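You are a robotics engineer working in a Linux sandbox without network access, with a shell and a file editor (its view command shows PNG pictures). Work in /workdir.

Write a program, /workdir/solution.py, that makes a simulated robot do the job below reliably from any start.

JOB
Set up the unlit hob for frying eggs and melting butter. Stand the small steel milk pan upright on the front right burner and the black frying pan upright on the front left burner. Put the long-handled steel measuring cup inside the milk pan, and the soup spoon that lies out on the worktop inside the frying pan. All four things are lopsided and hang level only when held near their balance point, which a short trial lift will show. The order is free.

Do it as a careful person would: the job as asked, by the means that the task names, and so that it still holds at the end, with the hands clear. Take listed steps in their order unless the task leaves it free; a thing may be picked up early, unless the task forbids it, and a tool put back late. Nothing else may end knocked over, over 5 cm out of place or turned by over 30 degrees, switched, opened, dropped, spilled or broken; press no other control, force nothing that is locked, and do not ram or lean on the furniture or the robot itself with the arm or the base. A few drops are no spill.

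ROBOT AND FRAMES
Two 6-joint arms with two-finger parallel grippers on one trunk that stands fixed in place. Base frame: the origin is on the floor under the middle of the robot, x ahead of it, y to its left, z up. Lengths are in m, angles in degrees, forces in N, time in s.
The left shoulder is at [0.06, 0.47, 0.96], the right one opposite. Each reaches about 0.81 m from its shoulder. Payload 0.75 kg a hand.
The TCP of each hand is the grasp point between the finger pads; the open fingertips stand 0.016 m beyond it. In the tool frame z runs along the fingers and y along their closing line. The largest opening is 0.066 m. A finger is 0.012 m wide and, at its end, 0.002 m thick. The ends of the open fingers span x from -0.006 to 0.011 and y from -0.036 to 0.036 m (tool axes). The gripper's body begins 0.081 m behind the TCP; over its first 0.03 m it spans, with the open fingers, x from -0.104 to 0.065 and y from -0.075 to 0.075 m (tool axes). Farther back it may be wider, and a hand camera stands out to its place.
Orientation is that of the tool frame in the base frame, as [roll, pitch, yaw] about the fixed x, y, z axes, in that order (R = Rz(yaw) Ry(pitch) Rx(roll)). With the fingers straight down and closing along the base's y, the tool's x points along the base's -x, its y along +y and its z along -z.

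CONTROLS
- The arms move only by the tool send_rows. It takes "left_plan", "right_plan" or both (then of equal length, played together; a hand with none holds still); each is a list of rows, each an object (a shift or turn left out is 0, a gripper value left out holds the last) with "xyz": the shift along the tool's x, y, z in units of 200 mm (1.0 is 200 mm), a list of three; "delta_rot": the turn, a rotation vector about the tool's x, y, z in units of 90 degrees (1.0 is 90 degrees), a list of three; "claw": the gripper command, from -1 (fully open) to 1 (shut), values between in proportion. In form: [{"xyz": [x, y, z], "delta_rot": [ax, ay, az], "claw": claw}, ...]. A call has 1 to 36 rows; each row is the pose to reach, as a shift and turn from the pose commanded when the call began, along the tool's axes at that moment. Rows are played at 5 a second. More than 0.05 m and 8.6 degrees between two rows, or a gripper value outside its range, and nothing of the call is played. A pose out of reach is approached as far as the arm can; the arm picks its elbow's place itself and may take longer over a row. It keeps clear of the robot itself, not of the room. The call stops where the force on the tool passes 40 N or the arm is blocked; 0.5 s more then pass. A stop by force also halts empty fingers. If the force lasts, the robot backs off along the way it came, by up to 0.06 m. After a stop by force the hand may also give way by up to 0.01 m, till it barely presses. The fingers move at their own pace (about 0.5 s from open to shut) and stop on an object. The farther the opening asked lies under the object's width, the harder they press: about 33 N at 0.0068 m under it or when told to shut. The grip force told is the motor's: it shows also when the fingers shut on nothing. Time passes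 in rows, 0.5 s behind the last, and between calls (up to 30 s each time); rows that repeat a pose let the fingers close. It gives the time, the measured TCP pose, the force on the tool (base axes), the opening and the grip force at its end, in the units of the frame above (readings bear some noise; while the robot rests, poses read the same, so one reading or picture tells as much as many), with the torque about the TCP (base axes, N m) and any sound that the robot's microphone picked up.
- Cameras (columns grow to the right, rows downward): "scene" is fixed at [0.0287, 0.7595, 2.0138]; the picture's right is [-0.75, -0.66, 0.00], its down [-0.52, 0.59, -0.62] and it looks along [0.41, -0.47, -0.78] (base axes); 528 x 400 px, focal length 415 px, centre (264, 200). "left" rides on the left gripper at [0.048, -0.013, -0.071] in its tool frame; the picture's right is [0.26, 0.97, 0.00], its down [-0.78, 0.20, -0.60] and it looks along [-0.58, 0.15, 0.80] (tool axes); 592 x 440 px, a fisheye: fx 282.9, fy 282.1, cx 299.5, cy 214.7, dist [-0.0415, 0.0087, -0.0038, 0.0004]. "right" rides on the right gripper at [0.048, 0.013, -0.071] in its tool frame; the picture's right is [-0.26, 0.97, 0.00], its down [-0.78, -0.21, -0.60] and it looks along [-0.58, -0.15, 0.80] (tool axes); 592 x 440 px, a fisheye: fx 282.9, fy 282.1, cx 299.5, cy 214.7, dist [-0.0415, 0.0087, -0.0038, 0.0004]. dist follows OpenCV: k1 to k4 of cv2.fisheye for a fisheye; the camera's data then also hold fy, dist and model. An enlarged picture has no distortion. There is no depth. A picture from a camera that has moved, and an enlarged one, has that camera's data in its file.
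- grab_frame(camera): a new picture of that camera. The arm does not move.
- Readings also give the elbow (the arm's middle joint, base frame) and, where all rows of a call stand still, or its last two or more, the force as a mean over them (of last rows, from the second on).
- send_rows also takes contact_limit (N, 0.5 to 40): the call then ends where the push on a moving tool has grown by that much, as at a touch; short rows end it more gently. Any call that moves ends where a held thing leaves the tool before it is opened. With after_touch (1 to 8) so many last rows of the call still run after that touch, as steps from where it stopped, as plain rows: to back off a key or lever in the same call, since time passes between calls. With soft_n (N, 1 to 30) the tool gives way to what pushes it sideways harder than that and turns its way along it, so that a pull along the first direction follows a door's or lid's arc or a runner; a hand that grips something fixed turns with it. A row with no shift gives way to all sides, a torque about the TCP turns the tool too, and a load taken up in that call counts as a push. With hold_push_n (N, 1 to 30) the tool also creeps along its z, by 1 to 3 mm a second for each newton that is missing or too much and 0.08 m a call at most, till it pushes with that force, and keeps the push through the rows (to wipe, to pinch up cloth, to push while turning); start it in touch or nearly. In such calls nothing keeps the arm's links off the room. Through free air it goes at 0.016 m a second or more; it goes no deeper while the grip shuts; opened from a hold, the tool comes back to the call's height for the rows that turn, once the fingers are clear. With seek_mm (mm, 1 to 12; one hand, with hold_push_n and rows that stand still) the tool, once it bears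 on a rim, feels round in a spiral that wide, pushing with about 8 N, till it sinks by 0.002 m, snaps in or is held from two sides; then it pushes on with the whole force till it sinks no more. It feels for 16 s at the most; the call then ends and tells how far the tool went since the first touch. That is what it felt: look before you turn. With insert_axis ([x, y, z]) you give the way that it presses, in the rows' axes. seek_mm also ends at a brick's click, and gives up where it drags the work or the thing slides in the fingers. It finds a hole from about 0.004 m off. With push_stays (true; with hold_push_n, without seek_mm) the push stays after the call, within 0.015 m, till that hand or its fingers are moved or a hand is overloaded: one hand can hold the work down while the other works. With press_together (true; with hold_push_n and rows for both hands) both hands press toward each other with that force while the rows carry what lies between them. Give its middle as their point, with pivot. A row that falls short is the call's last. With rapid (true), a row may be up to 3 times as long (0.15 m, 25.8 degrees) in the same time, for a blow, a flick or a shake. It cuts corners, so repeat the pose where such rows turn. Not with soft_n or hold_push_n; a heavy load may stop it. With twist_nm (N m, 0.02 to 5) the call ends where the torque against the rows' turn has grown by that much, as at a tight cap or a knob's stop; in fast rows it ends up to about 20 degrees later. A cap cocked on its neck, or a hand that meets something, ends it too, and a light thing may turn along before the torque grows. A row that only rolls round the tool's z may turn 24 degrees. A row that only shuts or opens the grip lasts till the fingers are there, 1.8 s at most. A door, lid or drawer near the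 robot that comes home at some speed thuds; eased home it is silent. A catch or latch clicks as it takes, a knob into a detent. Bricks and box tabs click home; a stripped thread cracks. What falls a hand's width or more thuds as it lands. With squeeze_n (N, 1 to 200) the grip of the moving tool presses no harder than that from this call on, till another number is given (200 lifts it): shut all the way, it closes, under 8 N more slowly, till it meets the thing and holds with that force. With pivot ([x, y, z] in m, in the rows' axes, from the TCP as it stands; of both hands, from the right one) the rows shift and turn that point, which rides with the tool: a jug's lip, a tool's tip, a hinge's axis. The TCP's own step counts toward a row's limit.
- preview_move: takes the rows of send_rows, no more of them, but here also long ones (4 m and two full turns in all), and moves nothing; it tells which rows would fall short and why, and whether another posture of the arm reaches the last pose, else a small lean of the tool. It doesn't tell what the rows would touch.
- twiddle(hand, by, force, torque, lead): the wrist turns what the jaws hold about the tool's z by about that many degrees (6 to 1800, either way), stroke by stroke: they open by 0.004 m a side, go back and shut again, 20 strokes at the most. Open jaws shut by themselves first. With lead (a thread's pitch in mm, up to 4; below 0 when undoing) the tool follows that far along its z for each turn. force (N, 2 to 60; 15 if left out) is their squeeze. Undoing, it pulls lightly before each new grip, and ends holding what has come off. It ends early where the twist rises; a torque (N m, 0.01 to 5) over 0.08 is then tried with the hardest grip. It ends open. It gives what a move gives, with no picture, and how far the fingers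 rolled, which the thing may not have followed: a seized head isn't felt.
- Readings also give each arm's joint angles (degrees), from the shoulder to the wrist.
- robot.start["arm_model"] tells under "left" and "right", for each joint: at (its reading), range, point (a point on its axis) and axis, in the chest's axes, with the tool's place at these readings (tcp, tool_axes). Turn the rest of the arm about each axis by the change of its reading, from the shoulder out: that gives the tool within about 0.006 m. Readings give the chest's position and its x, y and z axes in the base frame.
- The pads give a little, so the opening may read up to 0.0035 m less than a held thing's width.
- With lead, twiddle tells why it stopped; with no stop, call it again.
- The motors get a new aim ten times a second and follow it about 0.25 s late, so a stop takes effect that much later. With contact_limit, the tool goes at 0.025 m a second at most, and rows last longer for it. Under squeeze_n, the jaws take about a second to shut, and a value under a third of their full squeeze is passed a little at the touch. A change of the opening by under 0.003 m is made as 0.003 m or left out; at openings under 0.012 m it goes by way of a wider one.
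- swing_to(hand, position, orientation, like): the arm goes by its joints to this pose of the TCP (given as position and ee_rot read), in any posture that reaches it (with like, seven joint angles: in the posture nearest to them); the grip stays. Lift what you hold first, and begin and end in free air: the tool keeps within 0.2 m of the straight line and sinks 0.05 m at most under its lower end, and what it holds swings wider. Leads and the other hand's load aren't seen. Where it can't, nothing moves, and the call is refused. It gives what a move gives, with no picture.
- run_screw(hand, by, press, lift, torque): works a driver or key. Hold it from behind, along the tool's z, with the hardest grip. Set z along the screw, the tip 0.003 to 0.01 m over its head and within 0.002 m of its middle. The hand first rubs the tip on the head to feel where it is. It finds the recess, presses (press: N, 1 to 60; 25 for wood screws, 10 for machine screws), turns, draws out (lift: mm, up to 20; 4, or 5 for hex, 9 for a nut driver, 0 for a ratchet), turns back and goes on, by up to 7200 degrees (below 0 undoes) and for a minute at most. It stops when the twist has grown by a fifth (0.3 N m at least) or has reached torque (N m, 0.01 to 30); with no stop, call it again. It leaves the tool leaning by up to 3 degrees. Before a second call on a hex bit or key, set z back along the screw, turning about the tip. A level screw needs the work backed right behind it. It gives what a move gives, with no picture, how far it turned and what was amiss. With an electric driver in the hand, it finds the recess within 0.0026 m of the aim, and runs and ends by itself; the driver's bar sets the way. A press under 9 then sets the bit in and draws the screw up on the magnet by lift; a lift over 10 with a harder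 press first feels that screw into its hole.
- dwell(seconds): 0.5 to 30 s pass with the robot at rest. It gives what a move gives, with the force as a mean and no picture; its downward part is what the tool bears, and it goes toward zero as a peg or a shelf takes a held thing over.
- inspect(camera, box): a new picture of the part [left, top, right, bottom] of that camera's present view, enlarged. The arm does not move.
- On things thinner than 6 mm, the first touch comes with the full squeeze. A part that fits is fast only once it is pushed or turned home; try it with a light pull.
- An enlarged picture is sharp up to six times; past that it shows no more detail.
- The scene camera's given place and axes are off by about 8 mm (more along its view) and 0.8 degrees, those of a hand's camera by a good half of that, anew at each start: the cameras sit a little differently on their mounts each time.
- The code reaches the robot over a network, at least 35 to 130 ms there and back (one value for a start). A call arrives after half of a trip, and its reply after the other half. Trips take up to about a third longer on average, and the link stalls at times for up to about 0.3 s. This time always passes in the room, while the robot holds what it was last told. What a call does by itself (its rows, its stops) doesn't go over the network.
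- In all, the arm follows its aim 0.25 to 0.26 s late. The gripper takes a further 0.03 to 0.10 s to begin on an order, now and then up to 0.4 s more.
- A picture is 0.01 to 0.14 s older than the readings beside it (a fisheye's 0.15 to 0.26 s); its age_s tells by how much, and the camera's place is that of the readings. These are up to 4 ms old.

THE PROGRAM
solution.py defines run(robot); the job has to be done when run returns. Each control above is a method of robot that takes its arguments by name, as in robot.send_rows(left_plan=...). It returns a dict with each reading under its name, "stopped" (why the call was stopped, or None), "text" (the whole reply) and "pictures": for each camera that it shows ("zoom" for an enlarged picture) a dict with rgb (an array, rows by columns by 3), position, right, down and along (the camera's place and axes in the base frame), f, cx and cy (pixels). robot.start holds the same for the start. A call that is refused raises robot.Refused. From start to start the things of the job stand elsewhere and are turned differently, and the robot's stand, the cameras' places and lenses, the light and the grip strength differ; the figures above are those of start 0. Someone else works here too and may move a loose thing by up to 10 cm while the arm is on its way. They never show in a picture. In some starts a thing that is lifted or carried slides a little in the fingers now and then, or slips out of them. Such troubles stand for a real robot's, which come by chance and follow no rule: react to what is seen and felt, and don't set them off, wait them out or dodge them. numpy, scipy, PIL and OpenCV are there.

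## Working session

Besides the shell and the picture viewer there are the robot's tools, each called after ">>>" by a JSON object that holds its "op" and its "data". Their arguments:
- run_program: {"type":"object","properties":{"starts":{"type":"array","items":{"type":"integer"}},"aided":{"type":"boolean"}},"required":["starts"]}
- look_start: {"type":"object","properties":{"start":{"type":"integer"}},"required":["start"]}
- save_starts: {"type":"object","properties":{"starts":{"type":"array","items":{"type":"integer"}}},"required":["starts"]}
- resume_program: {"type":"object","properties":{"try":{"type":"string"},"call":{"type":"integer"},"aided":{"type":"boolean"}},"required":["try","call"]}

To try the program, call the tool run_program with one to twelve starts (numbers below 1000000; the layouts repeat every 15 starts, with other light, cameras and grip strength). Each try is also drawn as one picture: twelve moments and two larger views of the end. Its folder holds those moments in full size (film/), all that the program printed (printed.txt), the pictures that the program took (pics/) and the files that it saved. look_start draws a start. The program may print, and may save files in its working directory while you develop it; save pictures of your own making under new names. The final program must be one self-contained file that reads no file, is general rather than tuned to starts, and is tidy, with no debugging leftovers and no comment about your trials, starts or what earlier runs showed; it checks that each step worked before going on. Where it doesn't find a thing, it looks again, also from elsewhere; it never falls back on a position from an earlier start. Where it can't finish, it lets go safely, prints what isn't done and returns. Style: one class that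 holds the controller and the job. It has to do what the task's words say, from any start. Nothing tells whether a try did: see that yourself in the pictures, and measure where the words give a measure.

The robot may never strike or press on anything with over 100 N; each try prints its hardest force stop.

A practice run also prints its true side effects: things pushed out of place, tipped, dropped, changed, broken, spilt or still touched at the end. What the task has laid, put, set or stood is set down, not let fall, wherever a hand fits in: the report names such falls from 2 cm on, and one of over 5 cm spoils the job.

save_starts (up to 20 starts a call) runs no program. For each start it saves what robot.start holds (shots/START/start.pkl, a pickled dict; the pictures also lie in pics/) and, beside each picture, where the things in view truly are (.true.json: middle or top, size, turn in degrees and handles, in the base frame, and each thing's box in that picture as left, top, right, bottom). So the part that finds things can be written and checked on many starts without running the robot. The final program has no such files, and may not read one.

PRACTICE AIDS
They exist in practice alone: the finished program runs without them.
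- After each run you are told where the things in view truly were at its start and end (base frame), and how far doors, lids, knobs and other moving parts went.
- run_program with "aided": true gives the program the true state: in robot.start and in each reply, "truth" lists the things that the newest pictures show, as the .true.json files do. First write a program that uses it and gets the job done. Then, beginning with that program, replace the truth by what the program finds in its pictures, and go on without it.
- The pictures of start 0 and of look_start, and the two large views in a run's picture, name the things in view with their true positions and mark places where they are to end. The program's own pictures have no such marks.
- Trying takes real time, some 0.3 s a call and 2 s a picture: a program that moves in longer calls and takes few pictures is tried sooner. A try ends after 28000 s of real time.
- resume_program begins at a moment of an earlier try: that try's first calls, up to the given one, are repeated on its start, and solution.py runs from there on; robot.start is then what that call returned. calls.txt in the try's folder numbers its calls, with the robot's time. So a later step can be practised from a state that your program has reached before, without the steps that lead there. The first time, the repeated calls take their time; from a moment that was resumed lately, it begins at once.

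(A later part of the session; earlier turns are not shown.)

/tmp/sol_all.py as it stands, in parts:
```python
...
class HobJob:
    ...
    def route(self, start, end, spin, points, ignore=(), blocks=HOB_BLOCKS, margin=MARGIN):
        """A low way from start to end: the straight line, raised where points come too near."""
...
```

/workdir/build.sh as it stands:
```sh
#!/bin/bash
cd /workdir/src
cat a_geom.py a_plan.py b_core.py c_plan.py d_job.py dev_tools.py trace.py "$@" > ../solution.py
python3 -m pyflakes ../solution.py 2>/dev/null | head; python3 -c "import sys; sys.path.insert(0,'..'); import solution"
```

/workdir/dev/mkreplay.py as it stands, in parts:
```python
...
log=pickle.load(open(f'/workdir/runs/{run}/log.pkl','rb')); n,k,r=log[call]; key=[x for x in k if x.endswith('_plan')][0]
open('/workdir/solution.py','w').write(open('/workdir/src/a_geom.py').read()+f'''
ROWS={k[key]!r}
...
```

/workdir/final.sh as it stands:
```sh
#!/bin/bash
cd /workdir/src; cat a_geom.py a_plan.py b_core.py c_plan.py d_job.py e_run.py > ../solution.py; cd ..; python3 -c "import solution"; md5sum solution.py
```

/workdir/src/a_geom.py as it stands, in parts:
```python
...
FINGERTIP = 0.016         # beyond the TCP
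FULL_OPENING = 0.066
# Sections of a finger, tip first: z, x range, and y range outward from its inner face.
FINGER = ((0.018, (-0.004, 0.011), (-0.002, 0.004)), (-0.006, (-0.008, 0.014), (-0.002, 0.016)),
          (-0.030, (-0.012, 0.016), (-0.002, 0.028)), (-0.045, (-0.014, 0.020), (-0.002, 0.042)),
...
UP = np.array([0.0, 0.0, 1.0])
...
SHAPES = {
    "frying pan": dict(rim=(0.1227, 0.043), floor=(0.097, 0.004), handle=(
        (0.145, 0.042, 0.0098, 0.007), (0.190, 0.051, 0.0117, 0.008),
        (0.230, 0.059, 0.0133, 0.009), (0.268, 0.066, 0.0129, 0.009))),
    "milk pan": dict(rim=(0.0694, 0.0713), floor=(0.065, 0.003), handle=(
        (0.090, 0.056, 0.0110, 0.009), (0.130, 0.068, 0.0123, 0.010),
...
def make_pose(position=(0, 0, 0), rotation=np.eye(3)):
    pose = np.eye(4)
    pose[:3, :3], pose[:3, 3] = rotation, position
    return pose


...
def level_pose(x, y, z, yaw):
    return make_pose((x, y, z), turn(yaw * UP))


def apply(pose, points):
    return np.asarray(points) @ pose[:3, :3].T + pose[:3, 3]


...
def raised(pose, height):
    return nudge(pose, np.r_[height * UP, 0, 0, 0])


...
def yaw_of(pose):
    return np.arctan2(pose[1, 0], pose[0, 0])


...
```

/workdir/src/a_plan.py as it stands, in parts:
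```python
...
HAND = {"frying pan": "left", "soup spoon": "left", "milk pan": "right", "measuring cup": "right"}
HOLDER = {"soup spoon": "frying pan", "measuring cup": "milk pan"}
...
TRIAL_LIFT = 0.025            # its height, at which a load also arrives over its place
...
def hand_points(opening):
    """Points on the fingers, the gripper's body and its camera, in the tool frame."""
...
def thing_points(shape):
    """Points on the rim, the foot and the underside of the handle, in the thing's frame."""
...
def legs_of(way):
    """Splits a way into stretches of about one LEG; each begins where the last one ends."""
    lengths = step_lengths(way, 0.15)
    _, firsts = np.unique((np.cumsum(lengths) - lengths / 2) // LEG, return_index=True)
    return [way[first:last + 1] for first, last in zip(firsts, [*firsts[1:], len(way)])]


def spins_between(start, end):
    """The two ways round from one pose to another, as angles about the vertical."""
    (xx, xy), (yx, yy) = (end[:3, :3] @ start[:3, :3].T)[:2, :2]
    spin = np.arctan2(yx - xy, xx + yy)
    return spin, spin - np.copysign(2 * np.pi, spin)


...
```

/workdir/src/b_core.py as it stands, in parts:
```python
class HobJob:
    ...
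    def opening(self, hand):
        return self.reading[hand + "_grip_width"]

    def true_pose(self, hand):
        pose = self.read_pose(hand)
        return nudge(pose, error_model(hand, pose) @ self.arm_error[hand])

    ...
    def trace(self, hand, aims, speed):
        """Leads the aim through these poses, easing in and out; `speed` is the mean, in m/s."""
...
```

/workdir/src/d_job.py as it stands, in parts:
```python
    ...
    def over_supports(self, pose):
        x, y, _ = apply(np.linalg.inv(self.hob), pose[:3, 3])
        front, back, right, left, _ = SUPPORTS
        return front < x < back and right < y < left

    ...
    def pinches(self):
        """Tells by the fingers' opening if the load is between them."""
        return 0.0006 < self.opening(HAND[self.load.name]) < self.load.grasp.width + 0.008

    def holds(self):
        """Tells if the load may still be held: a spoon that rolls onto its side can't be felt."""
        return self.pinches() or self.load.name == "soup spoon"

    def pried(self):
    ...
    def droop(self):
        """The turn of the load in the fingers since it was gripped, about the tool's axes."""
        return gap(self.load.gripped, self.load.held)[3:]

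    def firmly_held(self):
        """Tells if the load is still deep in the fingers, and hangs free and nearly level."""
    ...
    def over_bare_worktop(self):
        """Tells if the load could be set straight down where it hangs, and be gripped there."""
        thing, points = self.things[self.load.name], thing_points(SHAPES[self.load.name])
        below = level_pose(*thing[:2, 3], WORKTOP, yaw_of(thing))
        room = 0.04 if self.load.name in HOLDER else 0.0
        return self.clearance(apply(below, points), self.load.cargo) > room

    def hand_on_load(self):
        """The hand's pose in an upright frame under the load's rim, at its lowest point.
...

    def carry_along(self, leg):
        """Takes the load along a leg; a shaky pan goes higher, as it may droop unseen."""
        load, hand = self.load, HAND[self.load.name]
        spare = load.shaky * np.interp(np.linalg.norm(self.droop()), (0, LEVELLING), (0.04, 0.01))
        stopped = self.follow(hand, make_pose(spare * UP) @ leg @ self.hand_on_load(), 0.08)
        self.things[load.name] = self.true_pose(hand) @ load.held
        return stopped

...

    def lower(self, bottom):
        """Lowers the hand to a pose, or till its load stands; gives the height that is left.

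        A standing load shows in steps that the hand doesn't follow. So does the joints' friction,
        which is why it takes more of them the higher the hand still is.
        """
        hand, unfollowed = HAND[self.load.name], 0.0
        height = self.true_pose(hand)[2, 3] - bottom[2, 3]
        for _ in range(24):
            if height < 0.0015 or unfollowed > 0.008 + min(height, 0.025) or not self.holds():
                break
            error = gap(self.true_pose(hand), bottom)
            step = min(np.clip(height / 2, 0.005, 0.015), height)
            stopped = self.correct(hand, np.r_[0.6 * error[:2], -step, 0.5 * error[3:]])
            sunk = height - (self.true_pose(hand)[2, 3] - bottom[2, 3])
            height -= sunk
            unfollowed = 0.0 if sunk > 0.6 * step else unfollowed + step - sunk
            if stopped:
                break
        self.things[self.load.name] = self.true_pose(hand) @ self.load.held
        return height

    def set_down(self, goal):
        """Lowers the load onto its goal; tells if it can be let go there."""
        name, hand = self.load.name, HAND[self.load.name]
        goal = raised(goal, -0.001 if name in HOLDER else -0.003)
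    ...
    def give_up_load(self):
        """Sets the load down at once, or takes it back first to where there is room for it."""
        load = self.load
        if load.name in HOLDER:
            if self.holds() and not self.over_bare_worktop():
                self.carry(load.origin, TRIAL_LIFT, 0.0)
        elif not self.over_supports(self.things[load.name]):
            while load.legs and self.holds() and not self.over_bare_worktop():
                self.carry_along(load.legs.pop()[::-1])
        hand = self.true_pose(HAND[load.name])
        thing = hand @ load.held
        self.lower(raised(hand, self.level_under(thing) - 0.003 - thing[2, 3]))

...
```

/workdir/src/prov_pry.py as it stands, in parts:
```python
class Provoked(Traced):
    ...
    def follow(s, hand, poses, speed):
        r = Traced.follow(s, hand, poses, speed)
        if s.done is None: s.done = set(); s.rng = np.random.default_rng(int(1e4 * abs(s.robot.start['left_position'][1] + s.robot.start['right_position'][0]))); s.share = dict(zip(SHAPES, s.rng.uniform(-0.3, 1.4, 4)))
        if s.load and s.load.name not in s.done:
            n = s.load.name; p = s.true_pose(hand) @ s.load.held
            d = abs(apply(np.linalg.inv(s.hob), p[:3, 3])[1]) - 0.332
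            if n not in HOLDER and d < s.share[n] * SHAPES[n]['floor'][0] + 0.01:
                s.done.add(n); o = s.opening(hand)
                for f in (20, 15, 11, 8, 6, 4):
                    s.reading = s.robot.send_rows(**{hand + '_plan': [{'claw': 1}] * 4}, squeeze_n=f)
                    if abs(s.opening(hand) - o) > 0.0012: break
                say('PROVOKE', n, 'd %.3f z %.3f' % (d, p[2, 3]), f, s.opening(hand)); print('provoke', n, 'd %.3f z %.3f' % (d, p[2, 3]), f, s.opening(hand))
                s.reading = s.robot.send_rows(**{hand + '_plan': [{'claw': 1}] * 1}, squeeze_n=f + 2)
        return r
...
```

```bash
cd /workdir; python3 - <<'EOF'
p='src/d_job.py'; s=open(p).read()
s=s.replace('''        return self.pinches() or self.load.name == "soup spoon"
''','''        return self.opening(HAND[self.load.name]) > EMPTY or self.load.name == "soup spoon"
''').replace("return 0.0006 < self.opening(HAND[self.load.name])","return EMPTY < self.opening(HAND[self.load.name])")
s=s.replace('''"""Tells by the fingers' opening if the load is between them."""''','''"""Tells by the fingers' opening if they have the load by the part that was meant."""''')
a=s.index('    def carry_along(self, leg):'); b=s.index('    def lower(self, bottom):')
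s=s[:a]+'''    def committed(self):
        """Tells if a load that has shifted had better go on than be set down or taken back."""
        if self.load.name in HOLDER:
            return self.holds() and not self.over_bare_worktop()
        return self.holds() and self.over_supports(self.things[self.load.name])

    def carry_along(self, leg):
        hand = HAND[self.load.name]
        stopped = self.follow(hand, leg @ self.hand_on_load(), 0.08)
        self.things[self.load.name] = self.true_pose(hand) @ self.load.held
        return stopped

    def carry(self, goal, hop, spin):
        """Carries the load low and level to `hop` above a goal, leg by leg; tells if it got there.

        If the load shifts in the fingers, it stops short, unless it is committed to its way.
        """
        load, hand = self.load, HAND[self.load.name]
        if load.name in HOLDER:
            load.leeway = np.radians(60)
        now = self.true_pose(hand) @ np.linalg.inv(self.hand_on_load())
        start, end = level_pose(*now[:3, 3], yaw_of(now)), raised(goal, hop)
        spin = min(spins_between(start, end), key=lambda way_round: abs(way_round - spin))
        points = np.r_[thing_points(SHAPES[load.name]),
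                       apply(self.hand_on_load(), hand_points(self.opening(hand)))]
        way = self.route(start, end, spin, points, load.cargo)
        for leg in legs_of(np.concatenate([[now], way, [end]])):
            load.legs.append(leg)
            # A shaky pan goes higher, since it may droop more than is seen.
            spare = load.shaky * np.interp(np.linalg.norm(self.droop()), (0, 0.2), (0.04, 0.01))
            if self.carry_along(make_pose(spare * UP) @ leg):
                return False
            if not self.firmly_held() and not self.committed():
                return False
        return True

'''+s[b:]
s=s.replace('''        if load.name in HOLDER:
            if self.holds() and not self.over_bare_worktop():
                self.carry(load.origin, TRIAL_LIFT, 0.0)
        elif not self.over_supports(self.things[load.name]):
            while load.legs and self.holds() and not self.over_bare_worktop():
                self.carry_along(load.legs.pop()[::-1])
''','''        if load.name in HOLDER and self.committed():
            self.carry(load.origin, TRIAL_LIFT, 0.0)
        elif load.name not in HOLDER and not self.committed():
            while load.legs and self.holds() and not self.over_bare_worktop():
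                self.carry_along(load.legs.pop()[::-1])
''')
s=s.replace('''            if stopped:
                break
        self.things[self.load.name] = self.true_pose(hand) @ self.load.held
        return height
''','''            if stopped:
                unfollowed = 0.0
                break
        if unfollowed > 0.012:    # the push is taken back, or the hand would dive as it opens
            self.trace(hand, [raised(self.aim[hand], unfollowed - 0.008)], 0.06)
        self.things[self.load.name] = self.true_pose(hand) @ self.load.held
        return height
''')
open(p,'w').write(s)
p='src/a_geom.py'; s=open(p).read()
s=s.replace("FULL_OPENING = 0.066\n","FULL_OPENING = 0.066\nEMPTY = 0.0006            # fingers that hold nothing shut to less than this\n")
open(p,'w').write(s)
EOF
sed -i 's/squeeze_n=f + 2)/squeeze_n=max(f + 4, 12))/' src/prov_pry.py
awk 'length>100 {print FILENAME": "FNR}' src/{a_geom,a_plan,b_core,c_plan,d_job}.py; ./build.sh prov_pry.py
```

```text
(no output)
```

>>> {"op": "run_program", "data": {"starts": [1089,7,62,10,4,8], "aided": true}}

```text
start 1089: the program ran to its end; ended at 252 s after 243 calls; force stops 0; side effects: none; picture: runs/033_start1089/film.png
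truly, at the start (base frame, m): milk pan middle [0.309, -0.407, 0.959], turned 95.0 degrees; front right burner top [0.535, -0.26, 0.957], turned -90.0 degrees; frying pan middle [0.5, 0.547, 0.948], turned 90.0 degrees; front left burner top [0.535, 0.19, 0.957], turned -90.0 degrees; measuring cup middle [0.328, -0.816, 0.936], turned -110.0 degrees; soup spoon middle [0.298, 0.609, 0.919], turned -79.0 degrees; back left burner knob middle [0.398, 0.031, 0.93], turned to 0.0 degrees (shut 0.0, open 180.0); front left burner knob middle [0.398, 0.097, 0.93], turned to 0.0 degrees (shut 0.0, open 180.0); back right burner knob middle [0.398, -0.101, 0.93], turned to 0.0 degrees (shut 0.0, open 180.0); front right burner knob middle [0.398, -0.167, 0.93], turned to 0.0 degrees (shut 0.0, open 180.0); middle burner knob middle [0.398, -0.035, 0.93], turned to 0.0 degrees (shut 0.0, open 180.0); oven function knob middle [0.266, 0.035, 0.812], turned to 0.0 degrees (shut 0.0, open 180.0); oven temperature knob middle [0.266, -0.155, 0.812], turned to 0.0 degrees (shut 0.0, open 290.0); front left burner cap middle [0.535, 0.19, 0.938], turned -90.0 degrees; front right burner cap middle [0.535, -0.26, 0.938], turned -90.0 degrees; left pan support middle [0.64, 0.188, 0.938], turned -90.0 degrees
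truly, at the end (base frame, m): milk pan middle [0.459, -0.253, 1.006], turned 178.0 degrees; frying pan middle [0.536, 0.265, 0.995], turned 87.0 degrees; front left burner top [0.535, 0.19, 0.957], turned -90.0 degrees; measuring cup middle [0.328, -0.816, 0.936], turned -110.0 degrees; soup spoon middle [0.298, 0.609, 0.919], turned -79.0 degrees
truly, parts that move: back left burner knob turns from 0 (shut) to 180 (open) degrees: 0 at the start, 0 to 0 on the way, 0 at the end; front left burner knob turns from 0 (shut) to 180 (open) degrees: 0 at the start, 0 to 0 on the way, 0 at the end; back right burner knob turns from 0 (shut) to 180 (open) degrees: 0 at the start, 0 to 0 on the way, 0 at the end; front right burner knob turns from 0 (shut) to 180 (open) degrees: 0 at the start, 0 to 0 on the way, 0 at the end; middle burner knob turns from 0 (shut) to 180 (open) degrees: 0 at the start, 0 to 0 on the way, 0 at the end; oven function knob turns from 0 (shut) to 180 (open) degrees: 0 at the start, 0 to 0 on the way, 0 at the end; oven temperature knob turns from 0 (shut) to 290 (open) degrees: 0 at the start, 0 to 0 on the way, 0 at the end; kettle switch turns from 0 (shut) to 14 (open) degrees: -0 at the start, -0 to -0 on the way, -0 at the end
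fail firmly_held frying pan t 55
fail carry frying pan t 55
provoke frying pan d 0.067 z 0.982 20 0.0045
provoke milk pan d -0.000 z 0.989 4 0.0048
fail firmly_held milk pan t 175
fail carry milk pan t 175

start 7: the program ran to its end; ended at 223 s after 213 calls; force stops 0; side effects: none; picture: runs/033_start7/film.png
truly, at the start (base frame, m): milk pan middle [0.398, -0.477, 0.959], turned 178.0 degrees; front right burner top [0.585, -0.26, 0.957], turned -90.0 degrees; frying pan middle [0.55, 0.547, 0.948], turned 90.0 degrees; front left burner top [0.585, 0.19, 0.957], turned -90.0 degrees; measuring cup middle [0.471, -0.762, 0.936], turned -47.0 degrees; soup spoon middle [0.348, 0.62, 0.919], turned 85.0 degrees; front left burner knob middle [0.448, 0.097, 0.93], turned to 0.0 degrees (shut 0.0, open 180.0); back left burner knob middle [0.448, 0.031, 0.93], turned to 0.0 degrees (shut 0.0, open 180.0); back right burner knob middle [0.448, -0.101, 0.93], turned to 0.0 degrees (shut 0.0, open 180.0); front right burner knob middle [0.448, -0.167, 0.93], turned to 0.0 degrees (shut 0.0, open 180.0); middle burner knob middle [0.448, -0.035, 0.93], turned to 0.0 degrees (shut 0.0, open 180.0); oven temperature knob middle [0.316, -0.155, 0.812], turned to 0.0 degrees (shut 0.0, open 290.0); oven function knob middle [0.316, 0.035, 0.812], turned to -0.0 degrees (shut 0.0, open 180.0); front left burner cap middle [0.585, 0.19, 0.938], turned -90.0 degrees; front right burner cap middle [0.585, -0.26, 0.938], turned -90.0 degrees
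truly, at the end (base frame, m): milk pan middle [0.508, -0.255, 1.006], turned -180.0 degrees; front right burner top [0.585, -0.26, 0.957], turned -90.0 degrees; frying pan middle [0.592, 0.266, 0.995], turned 85.0 degrees; front left burner top [0.585, 0.19, 0.957], turned -90.0 degrees; measuring cup middle [0.471, -0.762, 0.936], turned -47.0 degrees; soup spoon middle [0.348, 0.62, 0.919], turned 85.0 degrees
truly, parts that move: front left burner knob turns from 0 (shut) to 180 (open) degrees: 0 at the start, 0 to 0 on the way, 0 at the end; back left burner knob turns from 0 (shut) to 180 (open) degrees: 0 at the start, 0 to 0 on the way, 0 at the end; back right burner knob turns from 0 (shut) to 180 (open) degrees: 0 at the start, 0 to 0 on the way, 0 at the end; front right burner knob turns from 0 (shut) to 180 (open) degrees: 0 at the start, 0 to 0 on the way, 0 at the end; middle burner knob turns from 0 (shut) to 180 (open) degrees: 0 at the start, 0 to 0 on the way, 0 at the end; oven temperature knob turns from 0 (shut) to 290 (open) degrees: 0 at the start, 0 to 0 on the way, 0 at the end; oven function knob turns from 0 (shut) to 180 (open) degrees: -0 at the start, -0 to -0 on the way, -0 at the end; built-in fridge door turns from 0 (shut) to 90 (open) degrees: 0 at the start, 0 to 0 on the way, 0 at the end
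provoke frying pan d 0.006 z 0.981 20 0.0044
fail firmly_held frying pan t 67
fail carry frying pan t 67
provoke milk pan d -0.043 z 0.983 4 0.0051

start 62: the program ran to its end; ended at 271 s after 264 calls; force stops 0; side effects: none; picture: runs/033_start62/film.png
truly, at the start (base frame, m): milk pan middle [0.506, -0.51, 0.959], turned -5.0 degrees; front right burner top [0.585, -0.26, 0.957], turned -90.0 degrees; frying pan middle [0.55, 0.547, 0.948], turned 90.0 degrees; front left burner top [0.585, 0.19, 0.957], turned -90.0 degrees; measuring cup middle [0.468, -0.691, 0.936], turned -145.0 degrees; soup spoon middle [0.351, 0.702, 0.919], turned -72.0 degrees; front left burner knob middle [0.448, 0.097, 0.93], turned to 0.0 degrees (shut 0.0, open 180.0); back left burner knob middle [0.448, 0.031, 0.93], turned to 0.0 degrees (shut 0.0, open 180.0); middle burner knob middle [0.448, -0.035, 0.93], turned to 0.0 degrees (shut 0.0, open 180.0); oven function knob middle [0.316, 0.035, 0.812], turned to 0.0 degrees (shut 0.0, open 180.0); back right burner knob middle [0.448, -0.101, 0.93], turned to 0.0 degrees (shut 0.0, open 180.0); front left burner cap middle [0.585, 0.19, 0.938], turned -90.0 degrees; front right burner knob middle [0.448, -0.167, 0.93], turned to 0.0 degrees (shut 0.0, open 180.0); oven temperature knob middle [0.316, -0.155, 0.812], turned to -0.0 degrees (shut 0.0, open 290.0)
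truly, at the end (base frame, m): milk pan middle [0.584, -0.337, 1.006], turned -89.0 degrees; frying pan middle [0.586, 0.267, 0.995], turned 89.0 degrees; front left burner top [0.585, 0.19, 0.957], turned -90.0 degrees; measuring cup middle [0.468, -0.691, 0.936], turned -145.0 degrees; soup spoon middle [0.351, 0.702, 0.919], turned -72.0 degrees
truly, parts that move: front left burner knob turns from 0 (shut) to 180 (open) degrees: 0 at the start, 0 to 0 on the way, 0 at the end; back left burner knob turns from 0 (shut) to 180 (open) degrees: 0 at the start, 0 to 0 on the way, 0 at the end; middle burner knob turns from 0 (shut) to 180 (open) degrees: 0 at the start, 0 to 0 on the way, 0 at the end; oven function knob turns from 0 (shut) to 180 (open) degrees: 0 at the start, 0 to 0 on the way, 0 at the end; back right burner knob turns from 0 (shut) to 180 (open) degrees: 0 at the start, 0 to 0 on the way, 0 at the end; front right burner knob turns from 0 (shut) to 180 (open) degrees: 0 at the start, 0 to 0 on the way, 0 at the end; oven temperature knob turns from 0 (shut) to 290 (open) degrees: -0 at the start, -0 to -0 on the way, -0 at the end; kettle switch turns from 0 (shut) to 14 (open) degrees: 0 at the start, 0 to 0 on the way, 0 at the end
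provoke frying pan d 0.088 z 0.984 11 0.0094
fail firmly_held frying pan t 66
fail carry frying pan t 66
provoke milk pan d 0.067 z 0.982 4 0.0078
fail firmly_held milk pan t 196
fail carry milk pan t 196

start 10: the program ran to its end; ended at 279 s after 261 calls; force stops 0; side effects: none; picture: runs/033_start10/film.png
truly, at the start (base frame, m): milk pan middle [0.473, -0.425, 0.959], turned 90.0 degrees; front right burner top [0.585, -0.26, 0.957], turned -90.0 degrees; frying pan middle [0.55, 0.547, 0.948], turned 90.0 degrees; front left burner top [0.585, 0.19, 0.957], turned -90.0 degrees; measuring cup middle [0.488, -0.706, 0.936], turned 108.0 degrees; soup spoon middle [0.356, 0.671, 0.919], turned 103.0 degrees; front left burner knob middle [0.448, 0.097, 0.93], turned to 0.0 degrees (shut 0.0, open 180.0); back left burner knob middle [0.448, 0.031, 0.93], turned to 0.0 degrees (shut 0.0, open 180.0); back right burner knob middle [0.448, -0.101, 0.93], turned to 0.0 degrees (shut 0.0, open 180.0); front right burner knob middle [0.448, -0.167, 0.93], turned to 0.0 degrees (shut 0.0, open 180.0); middle burner knob middle [0.448, -0.035, 0.93], turned to 0.0 degrees (shut 0.0, open 180.0); oven temperature knob middle [0.316, -0.155, 0.812], turned to 0.0 degrees (shut 0.0, open 290.0); oven function knob middle [0.316, 0.035, 0.812], turned to -0.0 degrees (shut 0.0, open 180.0); front left burner cap middle [0.585, 0.19, 0.938], turned -90.0 degrees; front right burner cap middle [0.585, -0.26, 0.938], turned -90.0 degrees
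truly, at the end (base frame, m): milk pan middle [0.588, -0.181, 1.006], turned 91.0 degrees; front right burner top [0.585, -0.26, 0.957], turned -90.0 degrees; frying pan middle [0.584, 0.264, 0.995], turned 89.0 degrees; front left burner top [0.585, 0.19, 0.957], turned -90.0 degrees; measuring cup middle [0.488, -0.706, 0.936], turned 108.0 degrees; soup spoon middle [0.356, 0.671, 0.919], turned 103.0 degrees
truly, parts that move: front left burner knob turns from 0 (shut) to 180 (open) degrees: 0 at the start, 0 to 0 on the way, 0 at the end; back left burner knob turns from 0 (shut) to 180 (open) degrees: 0 at the start, 0 to 0 on the way, 0 at the end; back right burner knob turns from 0 (shut) to 180 (open) degrees: 0 at the start, 0 to 0 on the way, 0 at the end; front right burner knob turns from 0 (shut) to 180 (open) degrees: 0 at the start, 0 to 0 on the way, 0 at the end; middle burner knob turns from 0 (shut) to 180 (open) degrees: 0 at the start, 0 to 0 on the way, 0 at the end; oven temperature knob turns from 0 (shut) to 290 (open) degrees: 0 at the start, 0 to 0 on the way, 0 at the end; oven function knob turns from 0 (shut) to 180 (open) degrees: -0 at the start, -0 to -0 on the way, -0 at the end; built-in fridge door turns from 0 (shut) to 90 (open) degrees: 0 at the start, 0 to 0 on the way, 0 at the end
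provoke frying pan d 0.035 z 0.983 15 0.0047
fail firmly_held frying pan t 62
fail carry frying pan t 62
provoke milk pan d 0.058 z 0.986 8 0.0065
fail firmly_held milk pan t 196
fail carry milk pan t 196
fail search milk pan t 262

start 4: the program ran to its end; ended at 307 s after 276 calls; force stops 0; side effects: none; picture: runs/033_start4/film.png
truly, at the start (base frame, m): milk pan middle [0.409, -0.476, 0.959], turned 3.0 degrees; front right burner top [0.535, -0.26, 0.957], turned -90.0 degrees; frying pan middle [0.528, 0.52, 0.948], turned 92.0 degrees; front left burner top [0.535, 0.19, 0.957], turned -90.0 degrees; measuring cup middle [0.346, -0.768, 0.936], turned -166.0 degrees; soup spoon middle [0.309, 0.73, 0.919], turned 110.0 degrees; front left burner knob middle [0.398, 0.097, 0.93], turned to 0.0 degrees (shut 0.0, open 180.0); back left burner knob middle [0.398, 0.031, 0.93], turned to 0.0 degrees (shut 0.0, open 180.0); middle burner knob middle [0.398, -0.035, 0.93], turned to 0.0 degrees (shut 0.0, open 180.0); back right burner knob middle [0.398, -0.101, 0.93], turned to 0.0 degrees (shut 0.0, open 180.0); oven function knob middle [0.266, 0.035, 0.812], turned to -0.0 degrees (shut 0.0, open 180.0); front left burner cap middle [0.535, 0.19, 0.938], turned -90.0 degrees; front right burner knob middle [0.398, -0.167, 0.93], turned to 0.0 degrees (shut 0.0, open 180.0); kettle switch middle [0.622, -0.683, 0.948], turned to -0.0 degrees (shut 0.0, open 14.0); top cutlery drawer middle [0.478, -0.655, 0.775], slid to 0.0 (shut 0.0, open 0.433); left pan support middle [0.64, 0.188, 0.938], turned -90.0 degrees
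truly, at the end (base frame, m): milk pan middle [0.532, -0.334, 1.006], turned -90.0 degrees; frying pan middle [0.535, 0.267, 0.995], turned 89.0 degrees; front left burner top [0.535, 0.19, 0.957], turned -90.0 degrees; measuring cup middle [0.346, -0.768, 0.936], turned -166.0 degrees; soup spoon middle [0.309, 0.73, 0.919], turned 110.0 degrees
truly, parts that move: front left burner knob turns from 0 (shut) to 180 (open) degrees: 0 at the start, 0 to 0 on the way, 0 at the end; back left burner knob turns from 0 (shut) to 180 (open) degrees: 0 at the start, 0 to 0 on the way, 0 at the end; middle burner knob turns from 0 (shut) to 180 (open) degrees: 0 at the start, 0 to 0 on the way, 0 at the end; back right burner knob turns from 0 (shut) to 180 (open) degrees: 0 at the start, 0 to 0 on the way, 0 at the end; oven function knob turns from 0 (shut) to 180 (open) degrees: -0 at the start, -0 to -0 on the way, -0 at the end; front right burner knob turns from 0 (shut) to 180 (open) degrees: 0 at the start, 0 to 0 on the way, 0 at the end; kettle switch turns from 0 (shut) to 14 (open) degrees: -0 at the start, -0 to -0 on the way, -0 at the end; top cutlery drawer slides from 0 (shut) to 433 (open) mm: 0 at the start, 0 to 0 on the way, 0 at the end
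provoke frying pan d 0.109 z 0.989 20 0.0044
fail firmly_held frying pan t 65
fail carry frying pan t 65
provoke milk pan d 0.065 z 0.987 4 0.0074
fail firmly_held milk pan t 200
fail carry milk pan t 200
fail track milk pan t 234
fail reach milk pan t 234

start 8: the program ran to its end; ended at 162 s after 164 calls; force stops 0; side effects: none; picture: runs/033_start8/film.png
truly, at the start (base frame, m): milk pan middle [0.389, -0.55, 0.959], turned -177.0 degrees; front right burner top [0.535, -0.31, 0.957], turned -90.0 degrees; frying pan middle [0.436, 0.404, 0.948], turned 175.0 degrees; front left burner top [0.535, 0.14, 0.957], turned -90.0 degrees; measuring cup middle [0.367, -0.718, 0.936], turned -166.0 degrees; soup spoon middle [0.37, 0.6, 0.919], turned 0.0 degrees; front right burner knob middle [0.398, -0.217, 0.93], turned to 0.0 degrees (shut 0.0, open 180.0); front left burner knob middle [0.398, 0.047, 0.93], turned to 0.0 degrees (shut 0.0, open 180.0); back right burner knob middle [0.398, -0.151, 0.93], turned to 0.0 degrees (shut 0.0, open 180.0); back left burner knob middle [0.398, -0.019, 0.93], turned to 0.0 degrees (shut 0.0, open 180.0); middle burner knob middle [0.398, -0.085, 0.93], turned to 0.0 degrees (shut 0.0, open 180.0); oven temperature knob middle [0.266, -0.205, 0.812], turned to -0.0 degrees (shut 0.0, open 290.0); front left burner cap middle [0.535, 0.14, 0.938], turned -90.0 degrees; front right burner cap middle [0.535, -0.31, 0.938], turned -90.0 degrees; right pan support middle [0.64, -0.308, 0.938], turned -90.0 degrees; left pan support middle [0.64, 0.138, 0.938], turned -90.0 degrees
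truly, at the end (base frame, m): milk pan middle [0.46, -0.307, 1.006], turned 180.0 degrees; front right burner top [0.535, -0.31, 0.957], turned -90.0 degrees; frying pan middle [0.455, 0.139, 0.995], turned 178.0 degrees; front left burner top [0.535, 0.14, 0.957], turned -90.0 degrees; measuring cup middle [0.367, -0.718, 0.936], turned -166.0 degrees; soup spoon middle [0.37, 0.6, 0.919], turned 0.0 degrees
truly, parts that move: front right burner knob turns from 0 (shut) to 180 (open) degrees: 0 at the start, 0 to 0 on the way, 0 at the end; front left burner knob turns from 0 (shut) to 180 (open) degrees: 0 at the start, 0 to 0 on the way, 0 at the end; back right burner knob turns from 0 (shut) to 180 (open) degrees: 0 at the start, 0 to 0 on the way, 0 at the end; back left burner knob turns from 0 (shut) to 180 (open) degrees: 0 at the start, 0 to 0 on the way, 0 at the end; middle burner knob turns from 0 (shut) to 180 (open) degrees: 0 at the start, 0 to 0 on the way, 0 at the end; oven temperature knob turns from 0 (shut) to 290 (open) degrees: -0 at the start, -0 to -0 on the way, -0 at the end; top cutlery drawer slides from 0 (shut) to 433 (open) mm: 0 at the start, 0 to 0 on the way, 0 at the end; kettle switch turns from 0 (shut) to 14 (open) degrees: 0 at the start, 0 to 0 on the way, 0 at the end
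provoke frying pan d -0.047 z 0.979 15 0.0044
fail firmly_held frying pan t 64
fail firmly_held frying pan t 66
fail firmly_held frying pan t 67
provoke milk pan d 0.015 z 0.990 8 0.0051
```

```bash
cd /workdir; for s in 1089 7 62 10 4 8; do echo == $s; grep -E "before opening (frying|milk)|PROVOKE|FAIL" runs/033_start$s/say.txt | sed -E 's/\[[-0-9., ]{40,}\]/[..]/; s/cpu.*//; s/ truth \[[^]]*\]//; s/lag \[([^|]*)\|[^]]*\]/lag \1/' | grep -v "try_to_place\|< carry" | cut -c1-170; done; grep -n -B3 -A12 "search milk pan FAIL" runs/033_start10/say.txt | cut -c1-230
```

```text
== 1089
  < firmly_held frying pan FAIL [..] #48 err [-6.2, 9.0, 16.6] yaw 4.6 tilt 16.1/15 slide 0 droop [-15.0, 7.0, 0.0] 
  before opening frying pan [0.502, 0.511, 0.95] 82.0 tilt 3 #54 t 61 at [0.4181, 0.5441, 0.9603] lag 2.1 -0.9 2.9  F [1.9, 1.6, 5.5] open 0.0027
PROVOKE frying pan d 0.067 z 0.982 20 0.0045
  before opening frying pan [0.535, 0.266, 0.996] 87.0 tilt 4 #113 t 106 at [0.459, 0.2833, 0.9811] lag 0.6 2.2 -1.1  F [-7.9, 0.4, 4.0] open 0.0024
PROVOKE milk pan d -0.000 z 0.989 4 0.0048
  < firmly_held milk pan FAIL [0.05, 0.02, 0.07, 0.15, 0.28, 0.67] #169 err [1.1, -2.4, -2.2] yaw 0.9 tilt 15.6/16 slide 3 droop [-4.0, 14.0, 4.0] 
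  before opening milk pan [0.323, -0.369, 0.959] 109.0 tilt 1 #179 t 186 at [0.2775, -0.4106, 0.9561] lag 1.2 1.2 -0.3  F [0.1, -1.8, 6.9] open 0.0045
  before opening milk pan [0.459, -0.254, 1.006] 178.0 tilt 1 #235 t 239 at [0.4744, -0.2956, 1.001] lag -0.1 1.0 -0.3  F [2.4, 1.2, 11.6] open 0.0033
== 7
PROVOKE frying pan d 0.006 z 0.981 20 0.0044
  < firmly_held frying pan FAIL [0.68] #62 err [1.2, -0.2, -0.7] yaw -0.3 tilt 2.7/3 slide -1 droop [-3.0, 1.0, 1.0] 
  before opening frying pan [0.542, 0.523, 0.949] 84.0 tilt 3 #77 t 82 at [0.4858, 0.5373, 0.9343] lag 0.4 -1.1 -4.2  F [-0.8, 3.4, 14.2] open 0.0034
  before opening frying pan [0.591, 0.267, 0.996] 85.0 tilt 3 #135 t 131 at [0.5338, 0.2801, 0.9827] lag 0.5 0.2 -3.3  F [0.6, 0.6, 7.6] open 0.0027
PROVOKE milk pan d -0.043 z 0.983 4 0.0051
  before opening milk pan [0.505, -0.255, 1.005] -179.0 tilt 3 #205 t 210 at [0.5447, -0.3078, 1.0049] lag -2.3 -0.2 24.2  F [22.9, 9.3, 3.0] open 0.0038
== 62
PROVOKE frying pan d 0.088 z 0.984 11 0.0094
  < firmly_held frying pan FAIL [..] #58 err [0.2, 0.5, -0.7] yaw -1.1 tilt 7.1/9 slide 3 droop [-9.0, 2.0, 2.0] 
  before opening frying pan [0.546, 0.526, 0.949] 88.0 tilt 2 #66 t 76 at [0.4709, 0.5543, 0.9363] lag 5.4 -0.5 5.4  F [-10.6, -3.5, 1.3] open 0.0070
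  before opening frying pan [0.585, 0.268, 0.995] 89.0 tilt 2 #125 t 123 at [0.509, 0.2967, 0.9811] lag 0.1 -2.4 5.5  F [3.5, 0.6, 6.1] open 0.0034
PROVOKE milk pan d 0.067 z 0.982 4 0.0078
  < firmly_held milk pan FAIL [..] #185 err [5.3, 5.3, 65.3] yaw -4.6 tilt 1.1/28 slide -0 droop [2.0, 1.0, -2.0] 
  before opening milk pan [0.532, -0.487, 0.959] -16.0 tilt 0 #194 t 207 at [0.4608, -0.5102, 0.9504] lag -2.0 -1.0 3.1  F [5.0, 1.0, 13.8] open 0.0036
  before opening milk pan [0.583, -0.339, 1.006] -89.0 tilt 2 #256 t 259 at [0.5195, -0.295, 1.0025] lag 0.2 0.9 13.7  F [-10.1, -5.6, -0.9] open 0.0042
== 10
PROVOKE frying pan d 0.035 z 0.983 15 0.0047
  < firmly_held frying pan FAIL [0.63] #60 err [-0.3, 1.5, 1.4] yaw 0.3 tilt 4.1/4 slide 1 droop [-4.0, 2.0, 1.0] 
  before opening frying pan [0.545, 0.528, 0.95] 83.0 tilt 4 #72 t 73 at [0.4772, 0.5403, 0.9354] lag -1.7 -1.3 -1.2  F [-5.0, -3.5, 6.1] open 0.0036
  before opening frying pan [0.583, 0.265, 0.995] 89.0 tilt 4 #132 t 129 at [0.5149, 0.2731, 0.983] lag -1.0 0.1 -0.5  F [0.0, 1.8, 7.1] open 0.0029
PROVOKE milk pan d 0.058 z 0.986 8 0.0065
  < firmly_held milk pan FAIL [..] #185 err [0.8, -2.3, -1.2] yaw -0.8 tilt 3.6/8 slide 2 droop [4.0, 3.0, 13.0] 
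  before opening milk pan [0.494, -0.372, 0.959] 88.0 tilt 0 #193 t 206 at [0.44, -0.4098, 0.9529] lag 0.7 0.8 1.0  F [-1.6, -0.6, 9.4] open 0.0049
  before opening milk pan [0.587, -0.18, 1.006] 91.0 tilt 1 #247 t 257 at [0.5365, -0.2197, 1.001] lag 1.0 -4.1 -3.9  F [7.2, 5.3, 16.8] open 0.0042
  < search milk pan FAIL [[], [0.37, 0.23, 0.2]] #252 err [0.9, -2.1, 0.3] yaw -0.8 tilt 0.8/0  
== 4
PROVOKE frying pan d 0.109 z 0.989 20 0.0044
  < firmly_held frying pan FAIL [0.56] #54 err [0.1, -0.3, 0.3] yaw -0.4 tilt 3.2/4 slide 1 droop [-3.0, 2.0, 3.0] 
  before opening frying pan [0.513, 0.511, 0.95] 88.0 tilt 5 #67 t 77 at [0.4469, 0.5288, 0.9351] lag -1.7 -2.8 -4.3  F [-3.4, -0.5, 8.4] open 0.0027
  before opening frying pan [0.533, 0.268, 0.995] 89.0 tilt 2 #128 t 131 at [0.4706, 0.2842, 0.9799] lag 0.7 -0.6 3.4  F [3.8, -1.4, 8.2] open 0.0030
PROVOKE milk pan d 0.065 z 0.987 4 0.0074
  < firmly_held milk pan FAIL [..] #175 err [15.0, 9.9, 80.3] yaw 0.7 tilt 0.9/45 slide -2 droop [1.0, 0.0, -4.0] 
  before opening milk pan [0.431, -0.446, 0.959] 8.0 tilt 0 #184 t 212 at [0.395, -0.5055, 0.9491] lag 0.1 -2.6 -4.9  F [-0.8, 2.3, 16.3] open 0.0042
  < track milk pan FAIL [0.04] #201 err [-34.1, 77.4, 0.0] yaw 2.6 tilt 0.0/0  
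  < reach milk pan FAIL [] #201 err [-34.1, 77.4, 0.0] yaw 2.6 tilt 0.0/0  
  before opening milk pan [0.464, -0.524, 0.959] 6.0 tilt 0 #202 t 234 at [0.4102, -0.4964, 1.0187] lag -1.0 -0.2 13.2  F [7.3, 0.3, -3.8] open 0.0279
  before opening milk pan [0.531, -0.335, 1.006] -90.0 tilt 1 #268 t 293 at [0.4873, -0.2948, 1.0012] lag 2.5 -4.4 -6.5  F [-7.7, -0.5, 10.6] open 0.0029
== 8
PROVOKE frying pan d -0.047 z 0.979 15 0.0044
  < firmly_held frying pan FAIL [0.54, 0.69] #67 err [0.2, 0.3, 2.4] yaw 0.1 tilt 4.3/4 slide -1 droop [-4.0, 1.0, 2.0] 
  < firmly_held frying pan FAIL [0.71] #70 err [-0.1, 0.8, 3.5] yaw -0.2 tilt 0.4/1 slide -2 droop [-5.0, 2.0, 2.0] 
  < firmly_held frying pan FAIL [0.69] #73 err [-0.2, 1.0, 2.8] yaw -0.8 tilt 0.4/1 slide -1 droop [-5.0, 2.0, 2.0] 
  before opening frying pan [0.454, 0.141, 0.996] 178.0 tilt 8 #83 t 75 at [0.4367, 0.2007, 0.9796] lag -2.8 -0.6 -4.7  F [-0.5, 2.3, 6.9] open 0.0027
PROVOKE milk pan d 0.015 z 0.990 8 0.0051
  before opening milk pan [0.458, -0.31, 1.006] -180.0 tilt 3 #156 t 150 at [0.4767, -0.3613, 0.9988] lag -1.1 2.0 1.6  F [5.3, -0.4, 8.0] open 0.0041
230-  before opening measuring cup [0.488, -0.706, 0.936] 108.0 tilt 0 #247 t 257 at [0.5365, -0.2197, 1.001] lag [1.0 -4.1 -3.9 | -0.7 0.2 0.1] F [7.2, 5.3, 16.8] open 0.0042
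231-      grip 0.028 #248 t 260 at [0.5364, -0.2196, 1.0015] lag [1.1 -4.2 -4.4 | -0.7 0.2 0.2] F [-4.0, -1.3, -2.6] open 0.0281
232-      play 7 #249 t 261 at [0.5249, -0.2293, 1.0469] lag [-2.5 -3.6 29.0 | 1.4 -3.0 0.1] F [-0.7, 0.7, -9.1] open 0.0281 
233:  < search milk pan FAIL [[], [0.37, 0.23, 0.2]] #252 err [0.9, -2.1, 0.3] yaw -0.8 tilt 0.8/0 truth [0.588, -0.181, 1.006, 91.0, 0.957, 1.055]  cpu 0.5
234-  < try_to_place milk pan FAIL [] #252 err [0.9, -2.1, 0.3] yaw -0.8 tilt 0.8/0 truth [0.588, -0.181, 1.006, 91.0, 0.957, 1.055]  cpu 9.5
235- > look_for milk pan
236-      grip 0.066 #253 t 264 at [0.5251, -0.2301, 1.0493] lag [-2.7 -2.8 26.6 | 1.5 -2.7 0.1] F [9.8, 5.2, -1.6] open 0.0660
237-      play 10 #254 t 267 at [0.4672, -0.191, 1.1131] lag [-5.6 -3.9 23.5 | 1.7 -2.5 -0.5] F [6.9, 4.6, -2.3] open 0.0660 
238-      play 11 #256 t 270 at [0.5163, -0.2973, 1.1269] lag [-1.2 0.4 6.5 | 0.6 -0.7 0.2] F [-21.6, -5.3, -14.5] open 0.0660 
239-    fix 8 [0.6 -1.2 -1.2 | 0.5 -0.0 -0.6] mount [-7.6 0.4 11.5 | -0.3 -0.2 0.1]
240-  < search milk pan ok [[0.21, 0.19, 0.16], [0.56, 0.31, 0.29]] #258 err [1.9, 0.9, 0.0] yaw -0.3 tilt 0.0/0 truth [0.588, -0.181, 1.006, 91.0, 0.957, 1.055]  cpu 1.8
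241-  < look_for milk pan ok [] #258 err [1.9, 0.9, 0.0] yaw -0.3 tilt 0.0/0 truth [0.588, -0.181, 1.006, 91.0, 0.957, 1.055]  cpu 2.6
242-      play 8 #259 t 274 at [0.3672, -0.3542, 1.1425] lag [-7.9 -2.7 9.5 | 0.7 -1.5 -0.2] F [15.3, 5.4, 8.1] open 0.0660 
```

```bash
cd /workdir; ./final.sh; python3 -m pyflakes solution.py; awk 'length>100' solution.py | wc -l; wc -l solution.py; cp -r src old/src_034
```

```text
a8a94031c485962e2a2ba1f21aa16631  solution.py
0
1567 solution.py
python3.13: No module named pyflakes
```

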